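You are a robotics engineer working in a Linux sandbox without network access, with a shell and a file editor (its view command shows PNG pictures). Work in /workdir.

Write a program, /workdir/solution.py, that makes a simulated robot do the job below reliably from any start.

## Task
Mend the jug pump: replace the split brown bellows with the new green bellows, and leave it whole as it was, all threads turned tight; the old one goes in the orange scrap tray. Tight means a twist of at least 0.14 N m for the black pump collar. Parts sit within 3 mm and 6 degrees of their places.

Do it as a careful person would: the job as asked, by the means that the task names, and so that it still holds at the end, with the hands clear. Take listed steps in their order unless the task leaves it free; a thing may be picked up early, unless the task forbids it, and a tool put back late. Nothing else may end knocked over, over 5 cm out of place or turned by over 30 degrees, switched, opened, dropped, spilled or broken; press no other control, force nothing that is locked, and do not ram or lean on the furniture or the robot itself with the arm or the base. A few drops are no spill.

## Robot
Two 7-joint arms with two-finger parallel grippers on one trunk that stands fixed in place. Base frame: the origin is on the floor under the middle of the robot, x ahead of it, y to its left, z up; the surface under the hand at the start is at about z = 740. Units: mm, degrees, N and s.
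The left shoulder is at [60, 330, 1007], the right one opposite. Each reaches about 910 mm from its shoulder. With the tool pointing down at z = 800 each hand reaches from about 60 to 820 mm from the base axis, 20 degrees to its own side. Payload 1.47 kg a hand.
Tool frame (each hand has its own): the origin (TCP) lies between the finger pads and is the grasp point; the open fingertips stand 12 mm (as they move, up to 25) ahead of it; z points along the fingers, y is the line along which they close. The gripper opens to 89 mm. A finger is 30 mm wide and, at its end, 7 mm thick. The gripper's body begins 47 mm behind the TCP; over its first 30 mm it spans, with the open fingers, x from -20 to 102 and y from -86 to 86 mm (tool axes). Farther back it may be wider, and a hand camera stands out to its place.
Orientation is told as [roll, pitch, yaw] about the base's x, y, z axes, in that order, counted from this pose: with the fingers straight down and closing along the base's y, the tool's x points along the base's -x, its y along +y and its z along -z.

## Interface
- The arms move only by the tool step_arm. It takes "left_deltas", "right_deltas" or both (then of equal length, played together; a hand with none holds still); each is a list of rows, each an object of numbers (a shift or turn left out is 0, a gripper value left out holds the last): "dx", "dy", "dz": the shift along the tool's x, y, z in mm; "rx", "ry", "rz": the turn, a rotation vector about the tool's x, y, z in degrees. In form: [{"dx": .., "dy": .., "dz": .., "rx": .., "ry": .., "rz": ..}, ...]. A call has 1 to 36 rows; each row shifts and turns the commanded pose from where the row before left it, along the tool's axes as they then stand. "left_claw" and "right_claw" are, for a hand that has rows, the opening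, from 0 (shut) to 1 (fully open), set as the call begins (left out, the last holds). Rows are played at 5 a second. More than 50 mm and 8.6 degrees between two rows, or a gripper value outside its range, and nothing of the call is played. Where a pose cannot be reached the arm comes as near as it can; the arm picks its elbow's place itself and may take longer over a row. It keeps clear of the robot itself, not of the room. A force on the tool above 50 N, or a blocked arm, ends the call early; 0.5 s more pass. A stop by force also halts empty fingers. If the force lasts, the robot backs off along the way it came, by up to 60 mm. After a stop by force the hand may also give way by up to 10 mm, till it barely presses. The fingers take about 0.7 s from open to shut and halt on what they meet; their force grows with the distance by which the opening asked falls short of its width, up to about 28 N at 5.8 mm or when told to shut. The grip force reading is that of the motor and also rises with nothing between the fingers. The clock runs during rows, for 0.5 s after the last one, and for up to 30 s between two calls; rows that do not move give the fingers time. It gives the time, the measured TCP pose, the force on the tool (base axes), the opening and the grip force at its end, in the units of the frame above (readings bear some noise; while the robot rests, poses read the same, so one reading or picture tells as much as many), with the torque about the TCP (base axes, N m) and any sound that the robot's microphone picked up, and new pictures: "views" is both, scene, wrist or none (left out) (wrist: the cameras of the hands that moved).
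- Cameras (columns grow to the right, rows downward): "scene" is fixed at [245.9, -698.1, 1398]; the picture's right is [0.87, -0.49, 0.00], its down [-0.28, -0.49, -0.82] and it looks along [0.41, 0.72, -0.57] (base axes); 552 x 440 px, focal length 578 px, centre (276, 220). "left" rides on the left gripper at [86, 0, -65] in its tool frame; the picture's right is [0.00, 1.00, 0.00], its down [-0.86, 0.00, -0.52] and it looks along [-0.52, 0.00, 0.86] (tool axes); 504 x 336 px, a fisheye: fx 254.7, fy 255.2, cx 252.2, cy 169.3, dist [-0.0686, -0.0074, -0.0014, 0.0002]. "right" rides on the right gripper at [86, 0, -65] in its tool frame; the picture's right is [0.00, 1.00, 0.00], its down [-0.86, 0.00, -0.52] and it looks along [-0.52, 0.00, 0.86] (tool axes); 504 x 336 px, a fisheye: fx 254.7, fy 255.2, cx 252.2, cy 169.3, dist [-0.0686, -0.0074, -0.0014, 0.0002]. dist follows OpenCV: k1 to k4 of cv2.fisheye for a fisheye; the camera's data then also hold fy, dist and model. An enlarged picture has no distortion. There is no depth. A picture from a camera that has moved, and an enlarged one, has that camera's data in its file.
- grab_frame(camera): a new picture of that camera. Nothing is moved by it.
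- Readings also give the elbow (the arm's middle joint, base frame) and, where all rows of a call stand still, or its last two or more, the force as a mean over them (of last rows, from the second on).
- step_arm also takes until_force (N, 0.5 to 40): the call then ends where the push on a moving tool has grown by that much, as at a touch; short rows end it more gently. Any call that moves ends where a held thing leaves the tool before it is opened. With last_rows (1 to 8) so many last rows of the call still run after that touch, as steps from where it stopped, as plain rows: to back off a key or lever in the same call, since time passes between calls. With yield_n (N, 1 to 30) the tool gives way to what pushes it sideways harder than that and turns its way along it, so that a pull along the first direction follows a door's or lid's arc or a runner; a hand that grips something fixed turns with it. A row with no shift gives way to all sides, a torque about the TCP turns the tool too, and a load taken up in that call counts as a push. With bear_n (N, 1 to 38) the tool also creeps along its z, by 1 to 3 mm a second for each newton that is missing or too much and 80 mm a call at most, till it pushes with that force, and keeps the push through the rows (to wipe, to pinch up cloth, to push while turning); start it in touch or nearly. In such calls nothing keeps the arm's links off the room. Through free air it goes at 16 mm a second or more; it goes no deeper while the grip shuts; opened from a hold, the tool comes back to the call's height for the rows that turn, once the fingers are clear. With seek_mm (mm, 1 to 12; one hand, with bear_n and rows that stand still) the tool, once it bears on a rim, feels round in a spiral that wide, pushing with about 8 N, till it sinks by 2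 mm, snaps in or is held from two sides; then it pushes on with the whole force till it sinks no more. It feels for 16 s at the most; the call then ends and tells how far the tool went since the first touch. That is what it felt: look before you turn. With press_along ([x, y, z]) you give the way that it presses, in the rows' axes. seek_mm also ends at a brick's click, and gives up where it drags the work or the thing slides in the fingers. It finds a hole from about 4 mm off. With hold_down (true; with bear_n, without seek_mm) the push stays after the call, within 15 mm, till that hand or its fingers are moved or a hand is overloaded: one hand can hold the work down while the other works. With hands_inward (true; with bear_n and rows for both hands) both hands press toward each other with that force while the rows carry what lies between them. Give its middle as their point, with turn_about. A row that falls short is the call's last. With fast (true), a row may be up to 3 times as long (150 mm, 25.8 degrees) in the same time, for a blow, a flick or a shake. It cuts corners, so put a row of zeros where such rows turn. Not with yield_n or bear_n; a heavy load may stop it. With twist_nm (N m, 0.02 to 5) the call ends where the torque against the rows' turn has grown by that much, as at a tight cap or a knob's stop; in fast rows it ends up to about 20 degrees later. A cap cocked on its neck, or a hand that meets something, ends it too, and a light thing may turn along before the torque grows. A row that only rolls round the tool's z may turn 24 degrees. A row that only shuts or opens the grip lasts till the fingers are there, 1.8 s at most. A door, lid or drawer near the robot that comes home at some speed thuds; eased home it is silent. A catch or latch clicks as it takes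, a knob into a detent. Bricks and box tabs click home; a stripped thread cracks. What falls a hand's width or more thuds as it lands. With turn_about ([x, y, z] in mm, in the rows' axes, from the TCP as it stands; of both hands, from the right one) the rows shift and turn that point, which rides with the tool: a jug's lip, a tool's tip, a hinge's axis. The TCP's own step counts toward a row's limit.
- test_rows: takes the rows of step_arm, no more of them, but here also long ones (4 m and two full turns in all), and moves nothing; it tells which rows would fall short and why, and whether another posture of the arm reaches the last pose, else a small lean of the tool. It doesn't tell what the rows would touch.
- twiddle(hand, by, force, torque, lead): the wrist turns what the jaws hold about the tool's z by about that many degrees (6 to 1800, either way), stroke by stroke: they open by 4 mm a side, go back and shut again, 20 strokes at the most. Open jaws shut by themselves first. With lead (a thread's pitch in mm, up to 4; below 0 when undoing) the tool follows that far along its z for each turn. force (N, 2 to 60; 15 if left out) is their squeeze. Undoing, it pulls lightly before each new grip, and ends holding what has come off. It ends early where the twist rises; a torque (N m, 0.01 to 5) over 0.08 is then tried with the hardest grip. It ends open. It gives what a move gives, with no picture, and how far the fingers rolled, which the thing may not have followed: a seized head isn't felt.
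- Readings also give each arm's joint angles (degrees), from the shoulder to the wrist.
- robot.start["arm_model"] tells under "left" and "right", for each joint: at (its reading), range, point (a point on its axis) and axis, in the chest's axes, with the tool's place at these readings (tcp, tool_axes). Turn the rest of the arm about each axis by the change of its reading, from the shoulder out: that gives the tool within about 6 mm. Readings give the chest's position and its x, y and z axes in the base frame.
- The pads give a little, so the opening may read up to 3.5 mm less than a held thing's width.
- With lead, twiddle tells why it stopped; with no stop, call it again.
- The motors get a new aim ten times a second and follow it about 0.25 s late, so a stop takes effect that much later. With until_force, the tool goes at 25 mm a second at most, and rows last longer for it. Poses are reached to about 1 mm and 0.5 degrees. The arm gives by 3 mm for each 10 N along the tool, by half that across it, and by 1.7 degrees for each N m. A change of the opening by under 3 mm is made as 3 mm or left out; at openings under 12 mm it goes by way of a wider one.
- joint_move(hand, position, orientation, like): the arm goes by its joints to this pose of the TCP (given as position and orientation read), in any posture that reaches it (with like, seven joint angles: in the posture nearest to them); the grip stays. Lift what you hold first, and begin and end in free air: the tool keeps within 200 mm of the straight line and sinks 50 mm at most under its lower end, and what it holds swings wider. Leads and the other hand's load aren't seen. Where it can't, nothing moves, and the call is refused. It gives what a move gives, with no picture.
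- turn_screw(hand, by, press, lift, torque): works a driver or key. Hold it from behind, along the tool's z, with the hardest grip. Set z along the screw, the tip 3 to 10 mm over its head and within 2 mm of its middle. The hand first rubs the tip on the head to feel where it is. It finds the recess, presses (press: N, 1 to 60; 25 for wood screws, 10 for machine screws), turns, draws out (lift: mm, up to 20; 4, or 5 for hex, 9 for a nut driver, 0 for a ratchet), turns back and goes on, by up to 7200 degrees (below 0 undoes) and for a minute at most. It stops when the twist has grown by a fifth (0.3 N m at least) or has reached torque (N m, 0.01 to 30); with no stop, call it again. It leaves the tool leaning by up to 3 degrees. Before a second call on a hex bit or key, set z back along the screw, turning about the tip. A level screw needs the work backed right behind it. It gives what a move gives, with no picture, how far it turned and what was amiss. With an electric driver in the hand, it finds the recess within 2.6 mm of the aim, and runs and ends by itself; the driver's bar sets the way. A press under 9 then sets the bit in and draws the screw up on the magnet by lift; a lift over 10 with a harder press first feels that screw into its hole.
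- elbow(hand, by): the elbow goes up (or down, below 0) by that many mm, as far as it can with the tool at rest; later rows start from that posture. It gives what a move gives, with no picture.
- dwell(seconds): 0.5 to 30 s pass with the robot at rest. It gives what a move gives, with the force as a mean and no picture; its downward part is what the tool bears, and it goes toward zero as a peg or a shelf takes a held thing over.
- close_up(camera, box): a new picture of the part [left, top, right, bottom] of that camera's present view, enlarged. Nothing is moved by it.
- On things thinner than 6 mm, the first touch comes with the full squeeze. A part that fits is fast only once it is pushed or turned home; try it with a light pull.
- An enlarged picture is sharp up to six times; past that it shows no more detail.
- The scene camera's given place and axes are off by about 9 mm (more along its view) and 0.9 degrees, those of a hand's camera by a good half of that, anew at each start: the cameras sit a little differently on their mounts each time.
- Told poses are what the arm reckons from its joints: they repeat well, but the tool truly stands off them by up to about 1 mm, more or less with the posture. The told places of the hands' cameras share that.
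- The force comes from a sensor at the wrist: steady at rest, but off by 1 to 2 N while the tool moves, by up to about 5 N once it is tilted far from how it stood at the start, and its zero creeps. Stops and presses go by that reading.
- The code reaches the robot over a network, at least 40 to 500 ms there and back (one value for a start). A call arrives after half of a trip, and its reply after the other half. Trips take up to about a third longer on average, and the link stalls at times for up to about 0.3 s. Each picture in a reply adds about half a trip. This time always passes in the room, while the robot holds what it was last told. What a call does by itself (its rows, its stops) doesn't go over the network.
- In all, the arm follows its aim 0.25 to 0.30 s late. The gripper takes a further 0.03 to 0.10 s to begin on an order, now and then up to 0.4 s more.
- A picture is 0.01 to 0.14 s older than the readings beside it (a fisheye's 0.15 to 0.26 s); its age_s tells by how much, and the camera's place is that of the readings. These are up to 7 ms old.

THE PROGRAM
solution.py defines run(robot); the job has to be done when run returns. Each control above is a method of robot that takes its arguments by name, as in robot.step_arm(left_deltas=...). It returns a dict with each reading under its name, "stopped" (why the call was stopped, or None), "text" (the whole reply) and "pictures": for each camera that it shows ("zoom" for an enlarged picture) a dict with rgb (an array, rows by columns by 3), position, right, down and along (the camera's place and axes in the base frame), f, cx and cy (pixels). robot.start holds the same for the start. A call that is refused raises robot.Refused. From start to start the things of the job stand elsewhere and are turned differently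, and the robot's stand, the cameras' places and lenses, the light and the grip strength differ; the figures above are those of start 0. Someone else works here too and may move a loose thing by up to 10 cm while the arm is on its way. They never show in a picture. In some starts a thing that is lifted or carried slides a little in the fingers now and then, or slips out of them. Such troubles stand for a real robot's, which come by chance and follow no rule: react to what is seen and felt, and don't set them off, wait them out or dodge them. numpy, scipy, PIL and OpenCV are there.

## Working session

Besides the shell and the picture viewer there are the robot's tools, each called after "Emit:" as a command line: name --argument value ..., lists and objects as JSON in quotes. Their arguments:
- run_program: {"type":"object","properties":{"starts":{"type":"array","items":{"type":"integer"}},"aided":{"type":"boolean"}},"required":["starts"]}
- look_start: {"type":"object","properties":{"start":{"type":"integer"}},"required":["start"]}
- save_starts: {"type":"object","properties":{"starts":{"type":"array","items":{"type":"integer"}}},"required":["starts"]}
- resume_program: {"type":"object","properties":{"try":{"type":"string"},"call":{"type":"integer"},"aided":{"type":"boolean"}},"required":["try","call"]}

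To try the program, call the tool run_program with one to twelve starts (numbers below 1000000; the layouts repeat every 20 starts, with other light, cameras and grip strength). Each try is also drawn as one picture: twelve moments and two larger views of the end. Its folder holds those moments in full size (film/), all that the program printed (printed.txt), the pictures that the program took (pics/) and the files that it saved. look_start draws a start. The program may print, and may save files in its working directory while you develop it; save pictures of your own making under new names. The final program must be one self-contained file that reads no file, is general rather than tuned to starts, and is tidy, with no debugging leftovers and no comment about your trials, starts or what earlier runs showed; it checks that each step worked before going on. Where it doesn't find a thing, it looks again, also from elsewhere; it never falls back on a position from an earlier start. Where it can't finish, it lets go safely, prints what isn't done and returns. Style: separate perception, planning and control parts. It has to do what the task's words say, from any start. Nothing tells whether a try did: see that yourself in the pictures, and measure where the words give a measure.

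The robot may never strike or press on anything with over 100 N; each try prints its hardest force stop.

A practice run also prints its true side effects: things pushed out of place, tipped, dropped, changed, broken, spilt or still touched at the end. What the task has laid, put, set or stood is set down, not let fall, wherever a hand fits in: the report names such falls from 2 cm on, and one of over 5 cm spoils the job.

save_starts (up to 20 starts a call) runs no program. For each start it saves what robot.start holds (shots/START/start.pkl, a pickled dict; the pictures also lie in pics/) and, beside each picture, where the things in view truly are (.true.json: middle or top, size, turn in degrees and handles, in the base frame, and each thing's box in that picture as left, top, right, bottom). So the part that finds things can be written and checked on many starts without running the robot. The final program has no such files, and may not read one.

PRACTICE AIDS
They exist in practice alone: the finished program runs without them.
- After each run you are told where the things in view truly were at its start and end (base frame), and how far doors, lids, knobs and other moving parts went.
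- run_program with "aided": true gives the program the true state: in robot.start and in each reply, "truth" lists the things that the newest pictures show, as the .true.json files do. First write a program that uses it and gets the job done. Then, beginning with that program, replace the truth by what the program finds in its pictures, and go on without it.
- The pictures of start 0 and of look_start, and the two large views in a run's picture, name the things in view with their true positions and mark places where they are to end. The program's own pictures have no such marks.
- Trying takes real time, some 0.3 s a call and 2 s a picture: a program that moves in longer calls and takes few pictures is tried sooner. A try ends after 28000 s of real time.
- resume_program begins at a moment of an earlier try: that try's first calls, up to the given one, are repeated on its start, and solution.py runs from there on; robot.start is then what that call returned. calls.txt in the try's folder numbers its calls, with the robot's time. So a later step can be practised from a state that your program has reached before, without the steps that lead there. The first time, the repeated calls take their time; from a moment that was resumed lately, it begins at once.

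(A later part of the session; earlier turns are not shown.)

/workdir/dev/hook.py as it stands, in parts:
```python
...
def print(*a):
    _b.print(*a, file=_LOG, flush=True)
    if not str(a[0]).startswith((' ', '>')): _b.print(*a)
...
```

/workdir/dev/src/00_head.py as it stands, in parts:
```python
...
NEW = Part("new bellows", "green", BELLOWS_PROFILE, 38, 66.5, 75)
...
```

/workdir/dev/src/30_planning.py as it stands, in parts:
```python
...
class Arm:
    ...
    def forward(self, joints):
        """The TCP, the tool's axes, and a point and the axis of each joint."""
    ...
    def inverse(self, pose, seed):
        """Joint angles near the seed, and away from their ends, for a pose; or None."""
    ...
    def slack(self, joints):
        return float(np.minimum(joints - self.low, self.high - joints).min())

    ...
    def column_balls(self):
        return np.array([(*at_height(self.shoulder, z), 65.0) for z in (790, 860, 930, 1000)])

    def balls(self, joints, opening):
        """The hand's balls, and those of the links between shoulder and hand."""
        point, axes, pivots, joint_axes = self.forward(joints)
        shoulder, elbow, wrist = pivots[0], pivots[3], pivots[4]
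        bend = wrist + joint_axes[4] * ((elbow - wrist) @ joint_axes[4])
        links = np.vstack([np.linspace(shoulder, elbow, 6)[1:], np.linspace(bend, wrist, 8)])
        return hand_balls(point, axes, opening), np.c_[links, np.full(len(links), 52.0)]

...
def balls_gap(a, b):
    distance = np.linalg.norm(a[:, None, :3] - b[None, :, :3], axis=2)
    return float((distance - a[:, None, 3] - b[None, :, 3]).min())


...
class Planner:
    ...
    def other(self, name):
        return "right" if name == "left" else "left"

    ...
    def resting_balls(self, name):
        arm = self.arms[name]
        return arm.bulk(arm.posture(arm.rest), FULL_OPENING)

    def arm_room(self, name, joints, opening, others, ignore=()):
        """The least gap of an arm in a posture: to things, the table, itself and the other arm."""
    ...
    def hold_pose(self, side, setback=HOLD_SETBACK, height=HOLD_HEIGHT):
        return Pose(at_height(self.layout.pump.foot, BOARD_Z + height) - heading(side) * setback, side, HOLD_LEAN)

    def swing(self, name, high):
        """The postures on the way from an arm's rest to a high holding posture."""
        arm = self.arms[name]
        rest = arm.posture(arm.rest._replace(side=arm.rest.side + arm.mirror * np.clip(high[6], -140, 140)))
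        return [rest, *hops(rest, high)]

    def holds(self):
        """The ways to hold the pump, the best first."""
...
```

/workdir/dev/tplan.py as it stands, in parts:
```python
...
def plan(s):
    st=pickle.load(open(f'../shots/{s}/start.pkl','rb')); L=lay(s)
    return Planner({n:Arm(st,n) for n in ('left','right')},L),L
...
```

```bash
cd /workdir/dev; sed -n 330,640p src/40_control.py; cat off.py tplan.py; ls /workdir /workdir/dev
```

```text
        if hand.go(hand.aim.shifted(UP * (depth + HOVER)), step=5, until_force=15):
            raise Setback(f"the {part.name} sticks")

    def spot(self, hand, place):
        if place == "board":
            return self.planner.free_spot(hand.name, hand.part, hand.held, self.cell.others(hand), hand.point)
        return self.planner.fixed_spot(hand.part, place)

    def approach(self, hand, place):
        """Carries the load over a place and looks: the pose that sets it down and its depth
        under the rim there, or None if things aren't as expected."""
        cell, layout, part = self.cell, self.layout, hand.part
        expected = self.spot(hand, place)
        depth = {"pump": layout.pump_top, "tray": BOARD_Z + TRAY_SIZE[2], "board": BOARD_Z}[place] - expected[2]
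        planned = self.planner.release(hand.name, part, hand.held, expected, cell.others(hand), (place,), hand.aim.side).pose
        if not planned:
            raise Setback(f"there is no room to bring the {part.name} to the {place}")
        aside = heading(planned.side) * (-40 if place == "pump" else 0)
        cell.travel(hand, planned.shifted(aside + UP * (depth + HOVER)))
        base = (layout.outermost or place) if place == "pump" else place
        if not cell.confirm(base, cell.look(hand)):
            return None
        spot = self.spot(hand, place)
        pose = resting_pose(part, hand.held, spot, planned.side)
        return (pose, depth) if apart(spot, expected) < 10 and abs(pose.lean - planned.lean) < 6 else None

    def put(self, hand, place):
        """Sets the load down, on the board if it sits badly in the fingers, and sees that it stays."""
        cell, layout, part = self.cell, self.layout, hand.part
        place = place if sits_well(part, hand.held) and not hand.unsure else "board"
        way = self.approach(hand, place)
        if not way:
            return
        self.lower(hand, *way, tolerance=15 if place != "pump" else 4.5 if part is COLLAR else 9)
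        placed, hand.part = hand.held.carried(way[0]), None
        if place == "pump":
            layout.fitted[part] = placed.foot[2] - layout.pump.foot[2]
        else:
            layout.loose[part] = placed
        self.let_go(hand, part, layout.pump_top if place == "pump" else placed.top(part))
        placed = cell.confirm(part, cell.look(hand))
        if placed and (part, place) == (HEAD, "pump") and apart(placed.foot, layout.pump.foot) > 3:
            self.take(part, place)

    def lower(self, hand, pose, depth, tolerance):
        """Lowers the load from over a rim till it rests at a pose, feeling about where it catches."""
        hand.go(pose.shifted(UP * (depth + HOVER - 8)))
        for nudge in NUDGES:
            hand.go(pose.shifted(nudge).raised_to(hand.aim.point[2]))
            hand.trim()
            if not hand.go(pose.shifted(nudge - UP * 16), step=3, until_force=3):
                break
            if hand.point[2] < pose.point[2] + tolerance:
                return
            hand.go(hand.aim.shifted(UP * 4))
        hand.unsure = True
        raise Setback(f"the {hand.part.name} didn't come to rest")

    def let_go(self, hand, part, top):
        hand.open_to(part.width + FINGER_PLAY)
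        hand.go(hand.aim.raised_to(top + HOVER + 35), step=20)
        hand.open_to(FULL_OPENING)

    def unload(self):
        """Sets any load on the board or, failing that, on whatever is under it."""
        hand = self.cell.loaded_hand()
        for _ in range(4):
            with contextlib.suppress(Setback, Unfinished):
                if hand and hand.part:
                    self.put(hand, "board")
        if hand and hand.part:
            hand.go(hand.aim.raised_to(TABLE_Z + 15), step=5, until_force=3)
            part, hand.part = hand.part, None
            self.let_go(hand, part, hand.aim.point[2])


class Fitter:
    """Holds the pump with one hand, and turns its collar with the other."""

    def __init__(self, cell, porter):
        self.cell, self.porter, self.layout, self.planner = cell, porter, cell.layout, cell.planner
        self.failed_holds = 0       # in a row; each makes it try a less likely one

    @property
    def holder(self):
        return next((hand for hand in self.cell.hands.values() if hand.hold), None)

    def hold_pump(self):
        cell, layout, planner = self.cell, self.layout, self.planner
        if apart(layout.pump.foot, cell.studied) > 12:
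            cell.study_pump(min(cell.hands.values(), key=lambda hand: apart(hand.arm.shoulder, layout.pump.foot)))
            self.failed_holds = 0
        holds, planned = planner.holds(), layout.pump.foot
        if not holds:
            raise Unfinished("no hand has room to hold the pump")
        hold = holds[self.failed_holds % len(holds)]
        hand = cell.hands[hold.holder]
        for each in cell.hands.values():
            cell.rest(each)
        hand.hold, self.failed_holds = hold, self.failed_holds + 1
        hand.swing(planner.swing(hand.name, hold.high), planner.hold_pose(hold.side, HOLD_STANDOFF, HOLD_ENTRY))
        for height in (HOLD_LOOKOUT, HOLD_HEIGHT):
            hand.go(planner.hold_pose(hold.side, HOLD_STANDOFF, height), step=25)
            cell.look(hand)
            room = planner.room(hand.bulk_at(planner.hold_pose(hold.side, HOLD_STANDOFF)), ("pump",))
            if "pump" not in cell.seen or apart(layout.pump.foot, planned) > 12 or room < 0:
                raise Setback("the way to the pump isn't as planned")
        hand.go(planner.hold_pose(hold.side), step=10)
        hand.trim()
        hand.shut()
        if abs(hand.width - BODY_WIDTH) > 4:
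            raise Setback("the fingers didn't get hold of the pump")
        self.failed_holds = 0

    def release_pump(self):
        hand = self.holder
        if not hand:
            return
        self.cell.rest(self.cell.other(hand))
        if hand.aim.lean > MOST_LEAN:
            hand.open_to(FULL_OPENING)
            if hand.aim.point[2] < BOARD_Z + HOLD_HEIGHT + 5:
                hand.go(hand.aim.shifted(heading(hand.aim.side) * (HOLD_SETBACK - HOLD_STANDOFF)), step=15)
            hand.go(hand.aim.raised_to(BOARD_Z + HOLD_ENTRY), step=30)
        way_back = self.planner.swing(hand.name, hand.joints)[-2::-1]
        hand.swing([*way_back, hand.arm.posture(hand.arm.rest)], hand.arm.rest)
        hand.hold = None

    def gauge_collar(self, hand):
        """Looks at the collar, and corrects its reckoned height where that is clearly off."""
        placed = self.cell.confirm(COLLAR, self.cell.look(hand))
        if not placed:
            raise Setback("the collar wasn't seen on the pump")
        error = placed.foot[2] - self.layout.seat(COLLAR)[2]
        if abs(error) > 3.5:
            self.layout.fitted[COLLAR] += error

    def collar_pose(self, side):
        return Pose(self.layout.seat(COLLAR) + UP * COLLAR.grip, side)

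    def reach_collar(self, turn):
        """Takes the collar with the free hand, so far turned from the holder's side."""
        cell, layout = self.cell, self.layout
        if not self.holder:
            self.hold_pump()
        hand = cell.other(self.holder)
        side = hand.arm.wound(self.collar_pose(self.holder.hold.side)).side + turn
        cell.travel(hand, self.collar_pose(side).raised_to(layout.pump_top + HOVER + 20))
        self.gauge_collar(hand)
        self.porter.close_in(hand, COLLAR, self.collar_pose(side), layout.pump_top)
        self.porter.grip(hand, COLLAR)
        return hand

    def regrip(self, hand, side):
        """Lets go of the collar, turns back to a side, and takes it again at its new height."""
        hand.open_to(COLLAR.width + 14)
        hand.go(self.collar_pose(side), turn=20)
        hand.trim()
        self.porter.grip(hand, COLLAR)

    def turn(self, hand, side, strain, **options):
        """Turns the collar to a side, following its thread with a strain (mm, upward) on it."""
        start = hand.aim.side
        z = self.collar_pose(side).point[2] + (side - start) * THREAD_PITCH / 360
        stopped = hand.go(hand.aim._replace(side=side).raised_to(z + strain), **options)
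        self.layout.fitted[COLLAR] += (hand.aim.side - start) * THREAD_PITCH / 360
        return stopped

    def unscrew(self):
        """Undoes the collar, with a light pull after each stroke, and lifts it off."""
        hand = self.reach_collar(-STROKE / 2)
        first = hand.aim.side
        for _ in range(16):
            seated = self.layout.fitted[COLLAR] < COLLAR.seat + 0.5
            jammed = self.turn(hand, first + STROKE, 0.6, twist_nm=0.7 if seated else 0.35)
            if self.comes_off(hand, 9 if jammed else 4):
                self.porter.lift(hand, COLLAR, Placed(hand.point - UP * COLLAR.grip))
                return
            self.regrip(hand, first)
        raise Setback("the collar doesn't come off")

    def comes_off(self, hand, pull):
        """Whether the collar follows the hand upward with less than this pull (N)."""
        start, slack = hand.aim, hand.lift
        for rise in np.arange(2, 11, 2):
            hand.go(start.shifted(UP * rise))
            if slack - hand.lift > pull:
                hand.go(start)
                return False
        return True

    def screw_tight(self):
        """Runs the collar down by strokes, and by single degrees once it bears."""
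        hand, fitted = self.reach_collar(STROKE / 2), self.layout.fitted
        first, last, careful = hand.aim.side, hand.aim.side - STROKE, 2
        while hand.twist < TIGHT and fitted[COLLAR] > COLLAR.seat - 4:
            if hand.aim.side < last + 1:
                self.regrip(hand, first)
            elif careful:
                self.turn(hand, hand.aim.side - 1, -0.4)
                careful = 5 if hand.twist > 0.1 else careful - 1
            elif self.turn(hand, last, -0.4, turn=5, twist_nm=0.14) or hand.twist > 0.1:
                careful = 5
        twist, fitted[COLLAR] = hand.twist, max(fitted[COLLAR], COLLAR.seat)
        self.porter.let_go(hand, COLLAR, self.layout.pump_top)
        self.gauge_collar(hand)
        self.layout.tight = twist >= TIGHT and fitted[COLLAR] < COLLAR.seat + 2.5
        if not self.layout.tight:
            self.unscrew()
            raise Setback("the collar didn't run down its thread")


class Job:
    """Does whatever the layout calls for next, till the pump is mended."""

    MOST_ACTIONS, MOST_SETBACKS = 90, 16

    def __init__(self, robot):
        self.cell = Cell(robot)
        self.layout = self.cell.layout
        self.porter = Porter(self.cell)
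        self.fitter = Fitter(self.cell, self.porter)
        self.surveyed = False

    def still_to_do(self):
        steps = [f"bring the {part.name} to the {place}" for part, place in moves_left(self.layout)]
        return steps + ["screw the collar tight"] * (not self.layout.tight)

    def act(self):
        """Takes the next step; tells whether the job has been seen to be done."""
        cell, layout, porter = self.cell, self.layout, self.porter
        hand, (part, place) = cell.loaded_hand(), (moves_left(layout) or [(None, None)])[0]
        missing = [each for each in PARTS if layout.place_of(each) is None]
        if not hand:
            self.fitter.release_pump()
        if not self.surveyed:
            self.survey()
        elif hand:
            porter.put(hand, place if hand.part is part else "board")
        elif missing:
            cell.search(missing[0])
            if missing[0] in layout.loose and layout.loose[missing[0]].stands:
                porter.examine(missing[0])
        elif part is COLLAR and part in layout.fitted:
            self.fitter.unscrew()
        elif part:
            porter.take(part, place)
        elif not layout.tight:
            self.fitter.screw_tight()
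        else:
            cell.search("tray")
            cell.search(OLD)
            return not moves_left(layout)
        return False

    def survey(self):
        self.cell.survey()
        for hand in self.cell.hands.values():
            self.cell.study_pump(hand)
        self.surveyed = True

    def get_clear(self):
        """Raises the working hands, with their loads, and lets go of the pump."""
        for hand in self.cell.free_hands():
            if not hand.part:
                hand.open_to(hand.width + FINGER_PLAY)
            z = hand.aim.point[2]
            hand.go(hand.aim.raised_to(np.clip(1000, z, z + 100)), step=20)
            if not hand.part:
                hand.open_to(FULL_OPENING)
        self.fitter.release_pump()

    def mend(self):
        setbacks, in_trouble = 0, False
        for _ in range(self.MOST_ACTIONS):
            try:
                if in_trouble:
                    self.get_clear()
                    in_trouble = False
                if self.act():
                    return
            except Setback as setback:
                print(f"Setback: {setback}.")
                setbacks, in_trouble = setbacks + 1, True
                if setbacks == self.MOST_SETBACKS:
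                    break
        raise Unfinished("it has been tried too often")

    def do(self):
        try:
            self.mend()
            print("The pump is mended, and the old bellows is in the tray.")
        except Unfinished as reason:
            for step in (self.get_clear, self.porter.unload):
                with contextlib.suppress(Setback):
                    step()
            print(f"Stopped, as {reason}. Not done: {'; '.join(self.still_to_do()) or 'the last check'}.")
        for hand in self.cell.free_hands():
            with contextlib.suppress(Setback):
                self.cell.rest(hand)


def run(robot):
    Job(robot).do()
import pickle,json,time,sys,glob
exec(''.join(open(f'/workdir/dev/src/{n}.py').read() for n in ('00_head','20_perception','30_planning')))
np.set_printoptions(precision=1,suppress=True,linewidth=170)
PARTS={p.name:p for p in (COLLAR,HEAD,OLD,NEW)}
def load(run,n,mount=None):
    d=pickle.load(open((glob.glob(f'/workdir/runs/{run}/v%03d.pkl'%n)+glob.glob(f'/workdir/runs/{run}*/v%03d.pkl'%n))[0],'rb'))
    v=View(d['picture'],d['axes'],d['mount'] if mount is None else mount,d['gains'],d['blockers'])
    L=Layout(d['board'] and Flat(*d['board']),d['tray'] and Flat(*d['tray']),d['pump'] and Flat(*d['pump']),{PARTS[k]:s for k,s in d['fitted'].items()},{PARTS[k]:Placed(*s) for k,s in d['loose'].items()})
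    return v,L,d
def draw(view,solids,placed,mag=4,half=None,reach=3,hidden=None):
    im=np.ascontiguousarray(np.clip(view.rgb*255*1.2,0,255).astype('u1')[...,::-1])
    im=cv2.resize(im,None,fx=mag,fy=mag,interpolation=cv2.INTER_CUBIC)
    ax=axes_along(placed.axis); pts,nor,edges,tried=find_edges(view,solids,placed.foot,ax,reach,hidden)
    f=lambda p: tuple(int(round((v+.5)*mag-.5)) for v in np.clip(p,-9,999))
    allp=[]
    for s in solids:
        if s.colour:
            P=view.project(s.rim((view.position-placed.foot)@ax)[:,:3]@ax.T+placed.foot); allp.append(P)
            for p in P: cv2.circle(im,f(p),0,(255,0,255),-1)
    for p in view.project(pts@ax.T+placed.foot) if len(pts) else []: cv2.circle(im,f(p),1,(0,0,255),-1)
    for p in edges: cv2.circle(im,f(p),1,(0,255,255),-1)
    P=np.vstack(allp); c=(P.min(0)+P.max(0))/2*mag; h=int((half or (P.max(0)-P.min(0)).max()/2+12)*mag)
    im=cv2.copyMakeBorder(im,h,h,h,h,cv2.BORDER_CONSTANT); x,y=np.clip(c,0,np.array(im.shape[1::-1])-2*h).astype(int)
    return im[y:y+2*h,x:x+2*h]
def sheet(ims,name,ncol=3,size=520):
    ims=[cv2.resize(i,(size,size),interpolation=cv2.INTER_AREA) for i in ims]
    while len(ims)%ncol: ims.append(np.zeros_like(ims[0]))
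    cv2.imwrite(f'/workdir/pics/{name}.png',np.vstack([np.hstack(ims[i:i+ncol]) for i in range(0,len(ims),ncol)]))
import pickle,json,time,sys
exec(open('src/00_head.py').read()+open('src/30_planning.py').read())
np.set_printoptions(precision=0,suppress=True,linewidth=170)
def lay(s):
    T={}
    for c in ['scene','left','right']:
        for t in json.load(open(f'../shots/{s}/pics/000_{c}.true.json'))['things']:
            if 'centre' in t: T[t['name']]=t
    L=Layout(fitted={p:p.seat for p in (OLD,HEAD,COLLAR)}); b=T['teal drying board']; L.board=Flat(at_height(b['centre'],740),b['yaw']+90)
    t=T.get('orange scrap tray',dict(centre=[520,-150],yaw=-90)); L.tray=Flat(at_height(t['centre'],748),t['yaw'])
    L.pump=Flat(at_height(T['blue pump head']['centre'],748),T['white pump body']['yaw']+90)
    L.loose[NEW]=Placed(at_height(T['new green bellows']['centre'],748)); return L
def plan(s):
    st=pickle.load(open(f'../shots/{s}/start.pkl','rb')); L=lay(s)
    return Planner({n:Arm(st,n) for n in ('left','right')},L),L
if __name__=='__main__':
  for s in range(20):
    P,L=plan(s); t=time.time(); H=P.holds()
    if not H: print(s,'NONE'); continue
    h=H[0]; A=P.arms[h.holder]; q=h.high
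    for z in (260,190,120,64): q=A.inverse(P.hold_pose(h.side,35,z),q) if q is not None else None
    if q is not None: q=A.inverse(P.hold_pose(h.side),q)
    if q is None: print(s,'re-IK fails',h); continue
    oth=A.bulk(q,56); w=P.other(h.holder)
    held=Placed(np.array([0,0,23.5]),-UP); sp=P.free_spot(w,COLLAR,held,oth,L.pump.foot); room=P.release(w,COLLAR,held,sp,oth,())[0]
    print(s,len(H),h.holder,round(h.side),round(L.pump.facing),q,round(P.arm_room(h.holder,q,89,P.resting_balls(w),('pump',))),round(A.slack(q)),L.pump.foot[:2],sp[:2],round(room),
      [round(max(-99,P.grasp(n,NEW,L.loose[NEW],P.resting_balls(P.other(n)),(NEW,))[0])) for n in P.arms],round(time.time()-t,1))
/workdir:
__pycache__
dev
pics
runs
shots
solution.py
start0

/workdir/dev:
build.sh
e1.py
e2.py
e3.py
e4.py
e5.py
e6.py
e7.py
e8.py
e9.py
first_full.py
hook.py
jumps.py
kin.py
mk.sh
mont.py
off.py
pr.sh
src
src_017
t1.py
tcol.py
tper.py
tplan.py
xlib.py
```

```bash
cd /workdir/runs; ls | tail -12; cd 018_start19*; ls | head -20; cat printed.txt | cut -c1-250 | head -8; grep -n joint_move calls.txt | sed -n 1,40p | cut -c1-330
```

```text
017_start8
017_start9
018_start1
018_start13
018_start14
018_start15
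018_start16
018_start17
018_start18
018_start19
018_start4
018_start5
calls.txt
film
film.png
log.txt
pics
printed.txt
solution.py
v001.pkl
v002.pkl
v003.pkl
v004.pkl
v005.pkl
v006.pkl
v007.pkl
v008.pkl
v009.pkl
v010.pkl
Setback: the left arm refused a move (it found no way there; nothing moved).
Setback: the left arm refused a move (it found no way there; nothing moved).
Setback: the left arm refused a move (it found no way there; nothing moved).
Setback: the left arm refused a move (it found no way there; nothing moved).
Setback: the left arm refused a move (it found no way there; nothing moved).
Setback: the left arm refused a move (it found no way there; nothing moved).
Setback: the left arm refused a move (it found no way there; nothing moved).
Setback: the left arm refused a move (it found no way there; nothing moved).
3:3 4.4 s joint_move
4:4 5.9 s joint_move
5:5 7.5 s joint_move
6:6 9.0 s joint_move
7:7 10.6 s joint_move
8:8 12.2 s joint_move
9:9 13.8 s joint_move
10:10 15.4 s joint_move
11:11 17.0 s joint_move
12:12 18.5 s joint_move
13:13 20.0 s joint_move
14:14 21.6 s joint_move
33:33 76.8 s joint_move
34:34 78.4 s joint_move
35:35 80.1 s joint_move
36:36 81.8 s joint_move
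37:37 83.5 s joint_move
40:40 88.0 s joint_move
41:41 90.3 s joint_move
42:42 91.8 s joint_move
43:43 93.3 s joint_move
44:44 97.5 s joint_move
45:45 101.3 s joint_move
46:46 103.0 s joint_move
47:47 105.3 s joint_move
48:48 106.8 s joint_move
49:49 108.5 s joint_move
52:52 113.7 s joint_move
53:53 115.2 s joint_move
54:54 116.7 s joint_move
55:55 119.0 s joint_move
56:56 122.3 s joint_move
57:57 126.1 s joint_move
58:58 127.8 s joint_move
59:59 130.1 s joint_move
60:60 131.6 s joint_move
61:61 133.3 s joint_move
64:64 138.8 s joint_move
65:65 140.3 s joint_move
66:66 141.8 s joint_move
```

```bash
cd /workdir/dev; grep -v look ../runs/018_start19/log.txt | head -12 | cut -c1-200; cat > /tmp/t19.py <<'E'
exec(open('tplan.py').read().split("if __name__")[0])
for s in (19,18,2):
    P,L=plan(s); H=P.holds()
    print(s,L.pump, [(h.holder,round(h.side),h.high.round()) for h in H][:20])
    h=H[0]; A=P.arms[h.holder]
    print('range',A.low,A.high)
    for q in P.swing(h.holder,h.high):
        p,ax,piv,ja=A.forward(q)
        hand,links=A.balls(q,89)
        print(q,p,'elbow',piv[3],'wrist',piv[4],'z',ax[:,2].round(2).tolist(), 'self', round(balls_gap(hand,links[:5])), round(balls_gap(np.vstack([hand,links[-3:]]),A.column_balls())), round(balls_gap(np.vstack([hand,links]),P.resting_balls(P.other(h.holder)))))
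E
python3 /tmp/t19.py
```

```text
 studied left mount [-1.49, 1.43, 3.83, -0.18, -0.45, 0.39] pump [426.4 -163.1 748.0] 62.0 true [426.8 -163.8 805.0] 63.0
 studied right mount [-1.03, 3.27, -5.7, -0.02, 0.05, 0.19] pump [425.3 -164.5 748.0] 62.0 true [426.8 -163.8 805.0] 63.0
> unscrew c31 t 66.8
> hold_pump c31 t 66.8
Setback: the left arm refused a move (it found no way there; nothing moved).
> unscrew c39 t 97.5
> hold_pump c39 t 97.5
Setback: the left arm refused a move (it found no way there; nothing moved).
> unscrew c46 t 122.3
> hold_pump c46 t 122.3
Setback: the left arm refused a move (it found no way there; nothing moved).
> unscrew c53 t 147.5
19 Flat(foot=array([ 427., -163.,  748.]), facing=63.0) [('left', 27, array([  53.,   47.,   47.,   77., -105.,  124.,  116.])), ('left', 18, array([  42.,   41.,   55.,   91., -107.,  119.,  119.]))]
range [-175. -116. -175.   -3. -175.  -95. -175.] [175. 118. 175. 181. 175. 178. 175.]
[-11. -29.   1. 127.   1.  82. 116.] [ 385.  387. 1070.] elbow [ -34.  310. 1289.] wrist [ 310.  374. 1317.] z [0.0, 0.0, -1.0] self 226 214 519
[  1. -14.  10. 117. -21.  90. 116.] [ 421.  344. 1061.] elbow [  40.  321. 1304.] wrist [ 384.  252. 1299.] z [-0.14, 0.43, -0.89] self 240 240 520
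[ 14.   1.  19. 107. -42.  99. 116.] [ 474.  260. 1071.] elbow [ 110.  299. 1299.] wrist [ 401.  105. 1265.] z [0.05, 0.75, -0.66] self 263 293 351
[ 27.  17.  29.  97. -63. 107. 116.] [ 505.  122. 1083.] elbow [ 162.  250. 1275.] wrist [ 357.  -38. 1222.] z [0.4, 0.82, -0.41] self 270 344 184
[ 40.  32.  38.  87. -84. 116. 116.] [ 479.  -40. 1086.] elbow [ 185.  184. 1234.] wrist [ 265. -153. 1176.] z [0.71, 0.67, -0.21] self 257 369 85
[  53.   47.   47.   77. -105.  124.  116.] [ 396. -179. 1078.] elbow [ 174.  117. 1181.] wrist [ 148. -229. 1129.] z [0.89, 0.45, -0.07] self 244 390 37
18 Flat(foot=array([ 361., -126.,  748.]), facing=47.0) [('left', 11, array([  29.,   35.,   73.,  111., -104.,  122.,  125.])), ('left', 2, array([  16.,   32.,   84.,  121., -107.,  114.,  125.]))]
range [-175. -116. -175.   -3. -175.  -95. -175.] [175. 118. 175. 181. 175. 178. 175.]
[-12. -29.   2. 127.   1.  82. 124.] [ 385.  388. 1070.] elbow [ -34.  309. 1289.] wrist [ 310.  373. 1317.] z [0.0, -0.0, -1.0] self 233 220 518
[ -4. -16.  16. 124. -20.  90. 125.] [ 391.  348. 1032.] elbow [  28.  314. 1303.] wrist [ 371.  247. 1268.] z [-0.21, 0.46, -0.86] self 216 207 505
[  5.  -3.  30. 121. -41.  98. 125.] [ 421.  284. 1027.] elbow [  86.  302. 1302.] wrist [ 366.  111. 1211.] z [-0.01, 0.82, -0.58] self 229 229 342
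[ 13.   9.  45. 117. -62. 106. 125.] [ 445.  165. 1034.] elbow [ 135.  276. 1290.] wrist [ 301.   -6. 1162.] z [0.42, 0.85, -0.31] self 250 275 217
[ 21.  22.  59. 114. -83. 114. 125.] [ 418.    8. 1047.] elbow [ 171.  239. 1268.] wrist [ 194.  -85. 1136.] z [0.8, 0.58, -0.15] self 261 291 154
[  29.   35.   73.  111. -104.  122.  125.] [ 327. -133. 1078.] elbow [ 193.  198. 1238.] wrist [  76. -118. 1139.] z [0.98, 0.19, -0.07] self 254 301 57
2 Flat(foot=array([409., -18., 748.]), facing=2.0) [('left', 2, array([ -25.,   37.,  113.,  143., -112.,  112.,  124.])), ('left', -7, array([ -39.,   41.,  122.,  150., -118.,  102.,  120.])), ('right', -7, array([ -26.,   40.,  115.,  145., -109.,  118.,  124.])), ('left', 11, array([ -10.,   33.,  101.,  133., -105.,  118.,  127.])), ('left', -16, array([ -54.,   45.,  129.,  157., -125.,   88.,  118.])), ('right', 2, array([ -39.,   45.,  124.,  153., -116.,  110.,  120.])), ('right', 11, array([ -54.,   50.,  131.,  160., -123.,   96.,  116.])), ('left', 20, array([  5.,  32.,  88., 124., -99., 124., 129.]))]
range [-175. -116. -175.   -3. -175.  -95. -175.] [175. 118. 175. 181. 175. 178. 175.]
[-12. -29.   1. 127.   1.  82. 123.] [ 385.  387. 1070.] elbow [ -34.  309. 1289.] wrist [ 310.  373. 1317.] z [-0.0, -0.0, -1.0] self 232 219 518
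[-14. -16.  24. 130. -22.  88. 123.] [369. 377. 994.] elbow [  33.  301. 1302.] wrist [ 373.  259. 1224.] z [-0.3, 0.51, -0.81] self 198 181 506
[-17.  -3.  46. 133. -44.  94. 123.] [387. 350. 964.] elbow [  93.  301. 1301.] wrist [ 365.  156. 1132.] z [-0.11, 0.88, -0.47] self 199 186 392
[-19.  11.  68. 136. -67. 100. 123.] [426. 261. 951.] elbow [ 145.  308. 1291.] wrist [ 302.   75. 1080.] z [0.38, 0.88, -0.27] self 227 211 319
[-22.  24.  91. 139. -89. 106. 124.] [430. 115. 973.] elbow [ 189.  325. 1275.] wrist [ 213.   31. 1085.] z [0.83, 0.52, -0.21] self 258 199 246
[ -25.   37.  113.  143. -112.  112.  124.] [ 374.  -19. 1078.] elbow [ 226.  352. 1253.] wrist [ 129.   35. 1137.] z [1.0, 0.03, -0.07] self 266 188 210
```

```bash
cd /workdir/dev; cat > /tmp/t19b.py <<'E'
exec(open('tplan.py').read().split("if __name__")[0])
import sys
rng=np.random.default_rng(0)
for s in (19,18):
    P,L=plan(s)
    print(s,L.pump,L.tray,L.loose[NEW].foot)
    for name,A in P.arms.items():
      oth=P.resting_balls(P.other(name))
      for off in (-45,-30,-15,0,15,30,45):
        side=L.pump.facing+off; res=[]
        for k in range(40):
            seed=A.HOLDING_POSTURES[k] if k<2 else rng.uniform(A.low*.8,A.high*.8)
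            q=A.inverse(P.hold_pose(side),seed)
            if q is None: continue
            e=A.forward(q)[2][3]
            res.append((min(A.slack(q),15)+min(P.arm_room(name,q,89,oth,('pump',)),25),k,q,e,A.slack(q),P.arm_room(name,q,89,oth,('pump',))))
        res.sort(key=lambda r:-r[0])
        for r in res[:2]+[r for r in res if r[1]<2]: print(name,round(side),r[1],r[2],'elbow',r[3],'slack %.0f room %.0f'%r[4:])
E
python3 /tmp/t19b.py
```

```text
19 Flat(foot=array([ 427., -163.,  748.]), facing=63.0) Flat(foot=array([ 519., -294.,  748.]), facing=-86.0) [ 598. -159.  748.]
left 18 0 [  42.   73.   52.   88. -125.  122.  137.] elbow [ 248.  106. 1060.] slack 38 room 38
left 18 6 [  50.   66.   39.   87. -111.  114.  141.] elbow [ 217.   91. 1089.] slack 34 room 38
left 18 0 [  42.   73.   52.   88. -125.  122.  137.] elbow [ 248.  106. 1060.] slack 38 room 38
left 33 0 [  52.   82.   52.   64. -120.  128.  133.] elbow [ 209.   73. 1017.] slack 36 room 27
left 33 19 [ 86.  71. -16.  64. -60.  94. 133.] elbow [  94.   39. 1056.] slack 42 room 27
left 33 0 [  52.   82.   52.   64. -120.  128.  133.] elbow [ 209.   73. 1017.] slack 36 room 27
right 18 16 [ 112.   48.  -48.  165. -137.   73. -142.] elbow [   6.  -92. 1177.] slack 16 room 38
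right 18 24 [  98.   37.  -42.  167. -142.   82. -151.] elbow [  66. -118. 1216.] slack 14 room 38
right 18 0 [  -2.   27.   26.  170. -175.  101.  170.] elbow [ 234. -311. 1248.] slack 0 room 34
right 33 20 [-76.  60.  53. 163. 131.  59. 134.] elbow [ 165. -582. 1125.] slack 18 room 31
right 33 33 [-96.  88.  53. 158. 131.  35. 111.] elbow [  73. -627.  987.] slack 23 room 31
right 33 1 [  59.   30.  -34.  170.  175.  103. -165.] elbow [ 179. -187. 1240.] slack 0 room 31
right 48 1 [  64.   43.  -50.  166.  153.  115. -159.] elbow [ 196. -146. 1198.] slack 15 room 26
right 48 36 [-75.  51.  55. 158. 114.  51. 156.] elbow [ 167. -556. 1169.] slack 19 room 26
right 48 1 [  64.   43.  -50.  166.  153.  115. -159.] elbow [ 196. -146. 1198.] slack 15 room 26
right 63 18 [-120.  -56.  122.  157.  136.  128. -158.] elbow [ 227. -128. 1147.] slack 17 room 25
right 63 1 [  60.   56.  -59.  157.  136.  129. -157.] elbow [ 227. -126. 1146.] slack 18 room 25
right 63 1 [  60.   56.  -59.  157.  136.  129. -157.] elbow [ 227. -126. 1146.] slack 18 room 25
right 78 23 [-100.   97.   58.  149.  -21.   24. -104.] elbow [  55. -620.  943.] slack 21 room 16
right 78 37 [  79.  -98. -122.  149.  -23.   25. -102.] elbow [  51. -619.  937.] slack 18 room 16
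right 78 1 [  55.   66.  -63.  145.  122.  138. -160.] elbow [ 256. -128. 1105.] slack 15 room 16
right 93 39 [  96.  -81. -117.  137.    9.   43. -123.] elbow [ 139. -616. 1032.] slack 35 room 8
right 93 4 [ -79.   72.   62.  137.   23.   45. -133.] elbow [ 161. -602. 1074.] slack 42 room 8
right 93 1 [  50.   71.  -65.  131.  109.  144. -165.] elbow [ 278. -141. 1080.] slack 10 room 8
right 108 10 [ -80.   93.   67.  124.  -11.   61. -107.] elbow [ 161. -607.  970.] slack 25 room -16
right 108 22 [ 109.  -76. -119.  124.   11.   61. -124.] elbow [ 197. -590. 1054.] slack 40 room -16
right 108 1 [  46.   74.  -65.  116.   97.  147. -170.] elbow [ 295. -156. 1064.] slack 5 room -17
18 Flat(foot=array([ 361., -126.,  748.]), facing=47.0) Flat(foot=array([ 428., -244.,  748.]), facing=-86.0) [477. 119. 748.]
left 2 0 [  33.   66.   56.  118. -129.  124.  145.] elbow [ 271.  142. 1101.] slack 30 room 28
left 2 8 [148.  94. -70. 121.  -6.  27. 115.] elbow [-159.  133.  967.] slack 24 room 28
left 2 0 [  33.   66.   56.  118. -129.  124.  145.] elbow [ 271.  142. 1101.] slack 30 room 28
left 17 0 [  40.   72.   57.  102. -120.  132.  145.] elbow [ 252.  112. 1070.] slack 30 room 26
left 17 11 [ 77.  51.   8. 100. -83.  96. 151.] elbow [ 110.   76. 1153.] slack 24 room 26
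left 17 0 [  40.   72.   57.  102. -120.  132.  145.] elbow [ 252.  112. 1070.] slack 30 room 26
left 32 2 [130.  99. -75.  87.   8.  73. 105.] elbow [-86.  77. 950.] slack 19 room -4
left 32 16 [  53.   72.   47.   81. -103.  130.  147.] elbow [ 205.   77. 1064.] slack 28 room -4
left 32 0 [  48.   78.   57.   82. -113.  137.  144.] elbow [ 225.   84. 1040.] slack 31 room -4
left 47 13 [ 61.  81.  45.  55. -99. 136. 141.] elbow [ 169.   54. 1016.] slack 34 room -11
left 47 0 [  58.   85.   56.   56. -111.  141.  140.] elbow [ 181.   59. 1001.] slack 33 room -11
left 47 0 [  58.   85.   56.   56. -111.  141.  140.] elbow [ 181.   59. 1001.] slack 33 room -11
right 2 0 [   0.   52.   56.  166. -137.  128.  164.] elbow [ 308. -286. 1166.] slack 11 room 28
right 2 14 [  -7. -114.  117.  149. -113.  -22. -124.] elbow [-190. -251.  866.] slack 2 room 28
right 2 0 [   0.   52.   56.  166. -137.  128.  164.] elbow [ 308. -286. 1166.] slack 11 room 28
right 2 1 [  73.   24.    1.  162. -108.   88. -175.] elbow [ 108. -169. 1253.] slack 0 room 28
right 17 2 [  -4. -104.  132.  154. -139.    2.  -87.] elbow [-212. -270.  902.] slack 12 room 26
right 17 0 [   1.   37.   43.  174. -157.  116.  166.] elbow [ 265. -289. 1219.] slack 7 room 11
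right 17 0 [   1.   37.   43.  174. -157.  116.  166.] elbow [ 265. -289. 1219.] slack 7 room 11
right 32 5 [-57.  55.  41. 172. 134.  83. 130.] elbow [ 231. -533. 1142.] slack 9 room -4
right 32 30 [-43. 105.  35. 163. -52. -95. -90.] elbow [ 280. -494.  892.] slack 0 room -3
right 47 1 [  66.   33.  -37.  175.  165.  113. -167.] elbow [ 168. -163. 1229.] slack 6 room 2
right 47 2 [  77.   38.  -40.  176.  175.  114. -159.] elbow [ 140. -129. 1212.] slack 0 room -2
right 47 1 [  66.   33.  -37.  175.  165.  113. -167.] elbow [ 168. -163. 1229.] slack 6 room 2
right 62 1 [  70.   49.  -53.  169.  144.  126. -162.] elbow [ 182. -117. 1176.] slack 12 room 16
right 62 36 [-68.  44.  52. 162. 102.  55. 163.] elbow [ 182. -525. 1196.] slack 12 room 16
right 62 1 [  70.   49.  -53.  169.  144.  126. -162.] elbow [ 182. -117. 1176.] slack 12 room 16
right 77 8 [  71. -101. -137.  159.  -47.   20.  -92.] elbow [   3. -607.  914.] slack 15 room 9
right 77 10 [ -98.   86.   57.  162.   12.   13. -134.] elbow [  65. -627.  998.] slack 19 room 9
right 77 1 [  67.   61.  -61.  158.  126.  137. -164.] elbow [ 208. -100. 1125.] slack 11 room 9
right 92 18 [ -74.   58.   59.  148.   47.   44. -155.] elbow [ 176. -570. 1139.] slack 20 room -14
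right 92 14 [-100.  100.   55.  150.  -32.   37.  -97.] elbow [  52. -616.  927.] slack 18 room -14
right 92 1 [  62.   68.  -65.  145.  111.  143. -169.] elbow [ 232. -103. 1094.] slack 6 room -14
```

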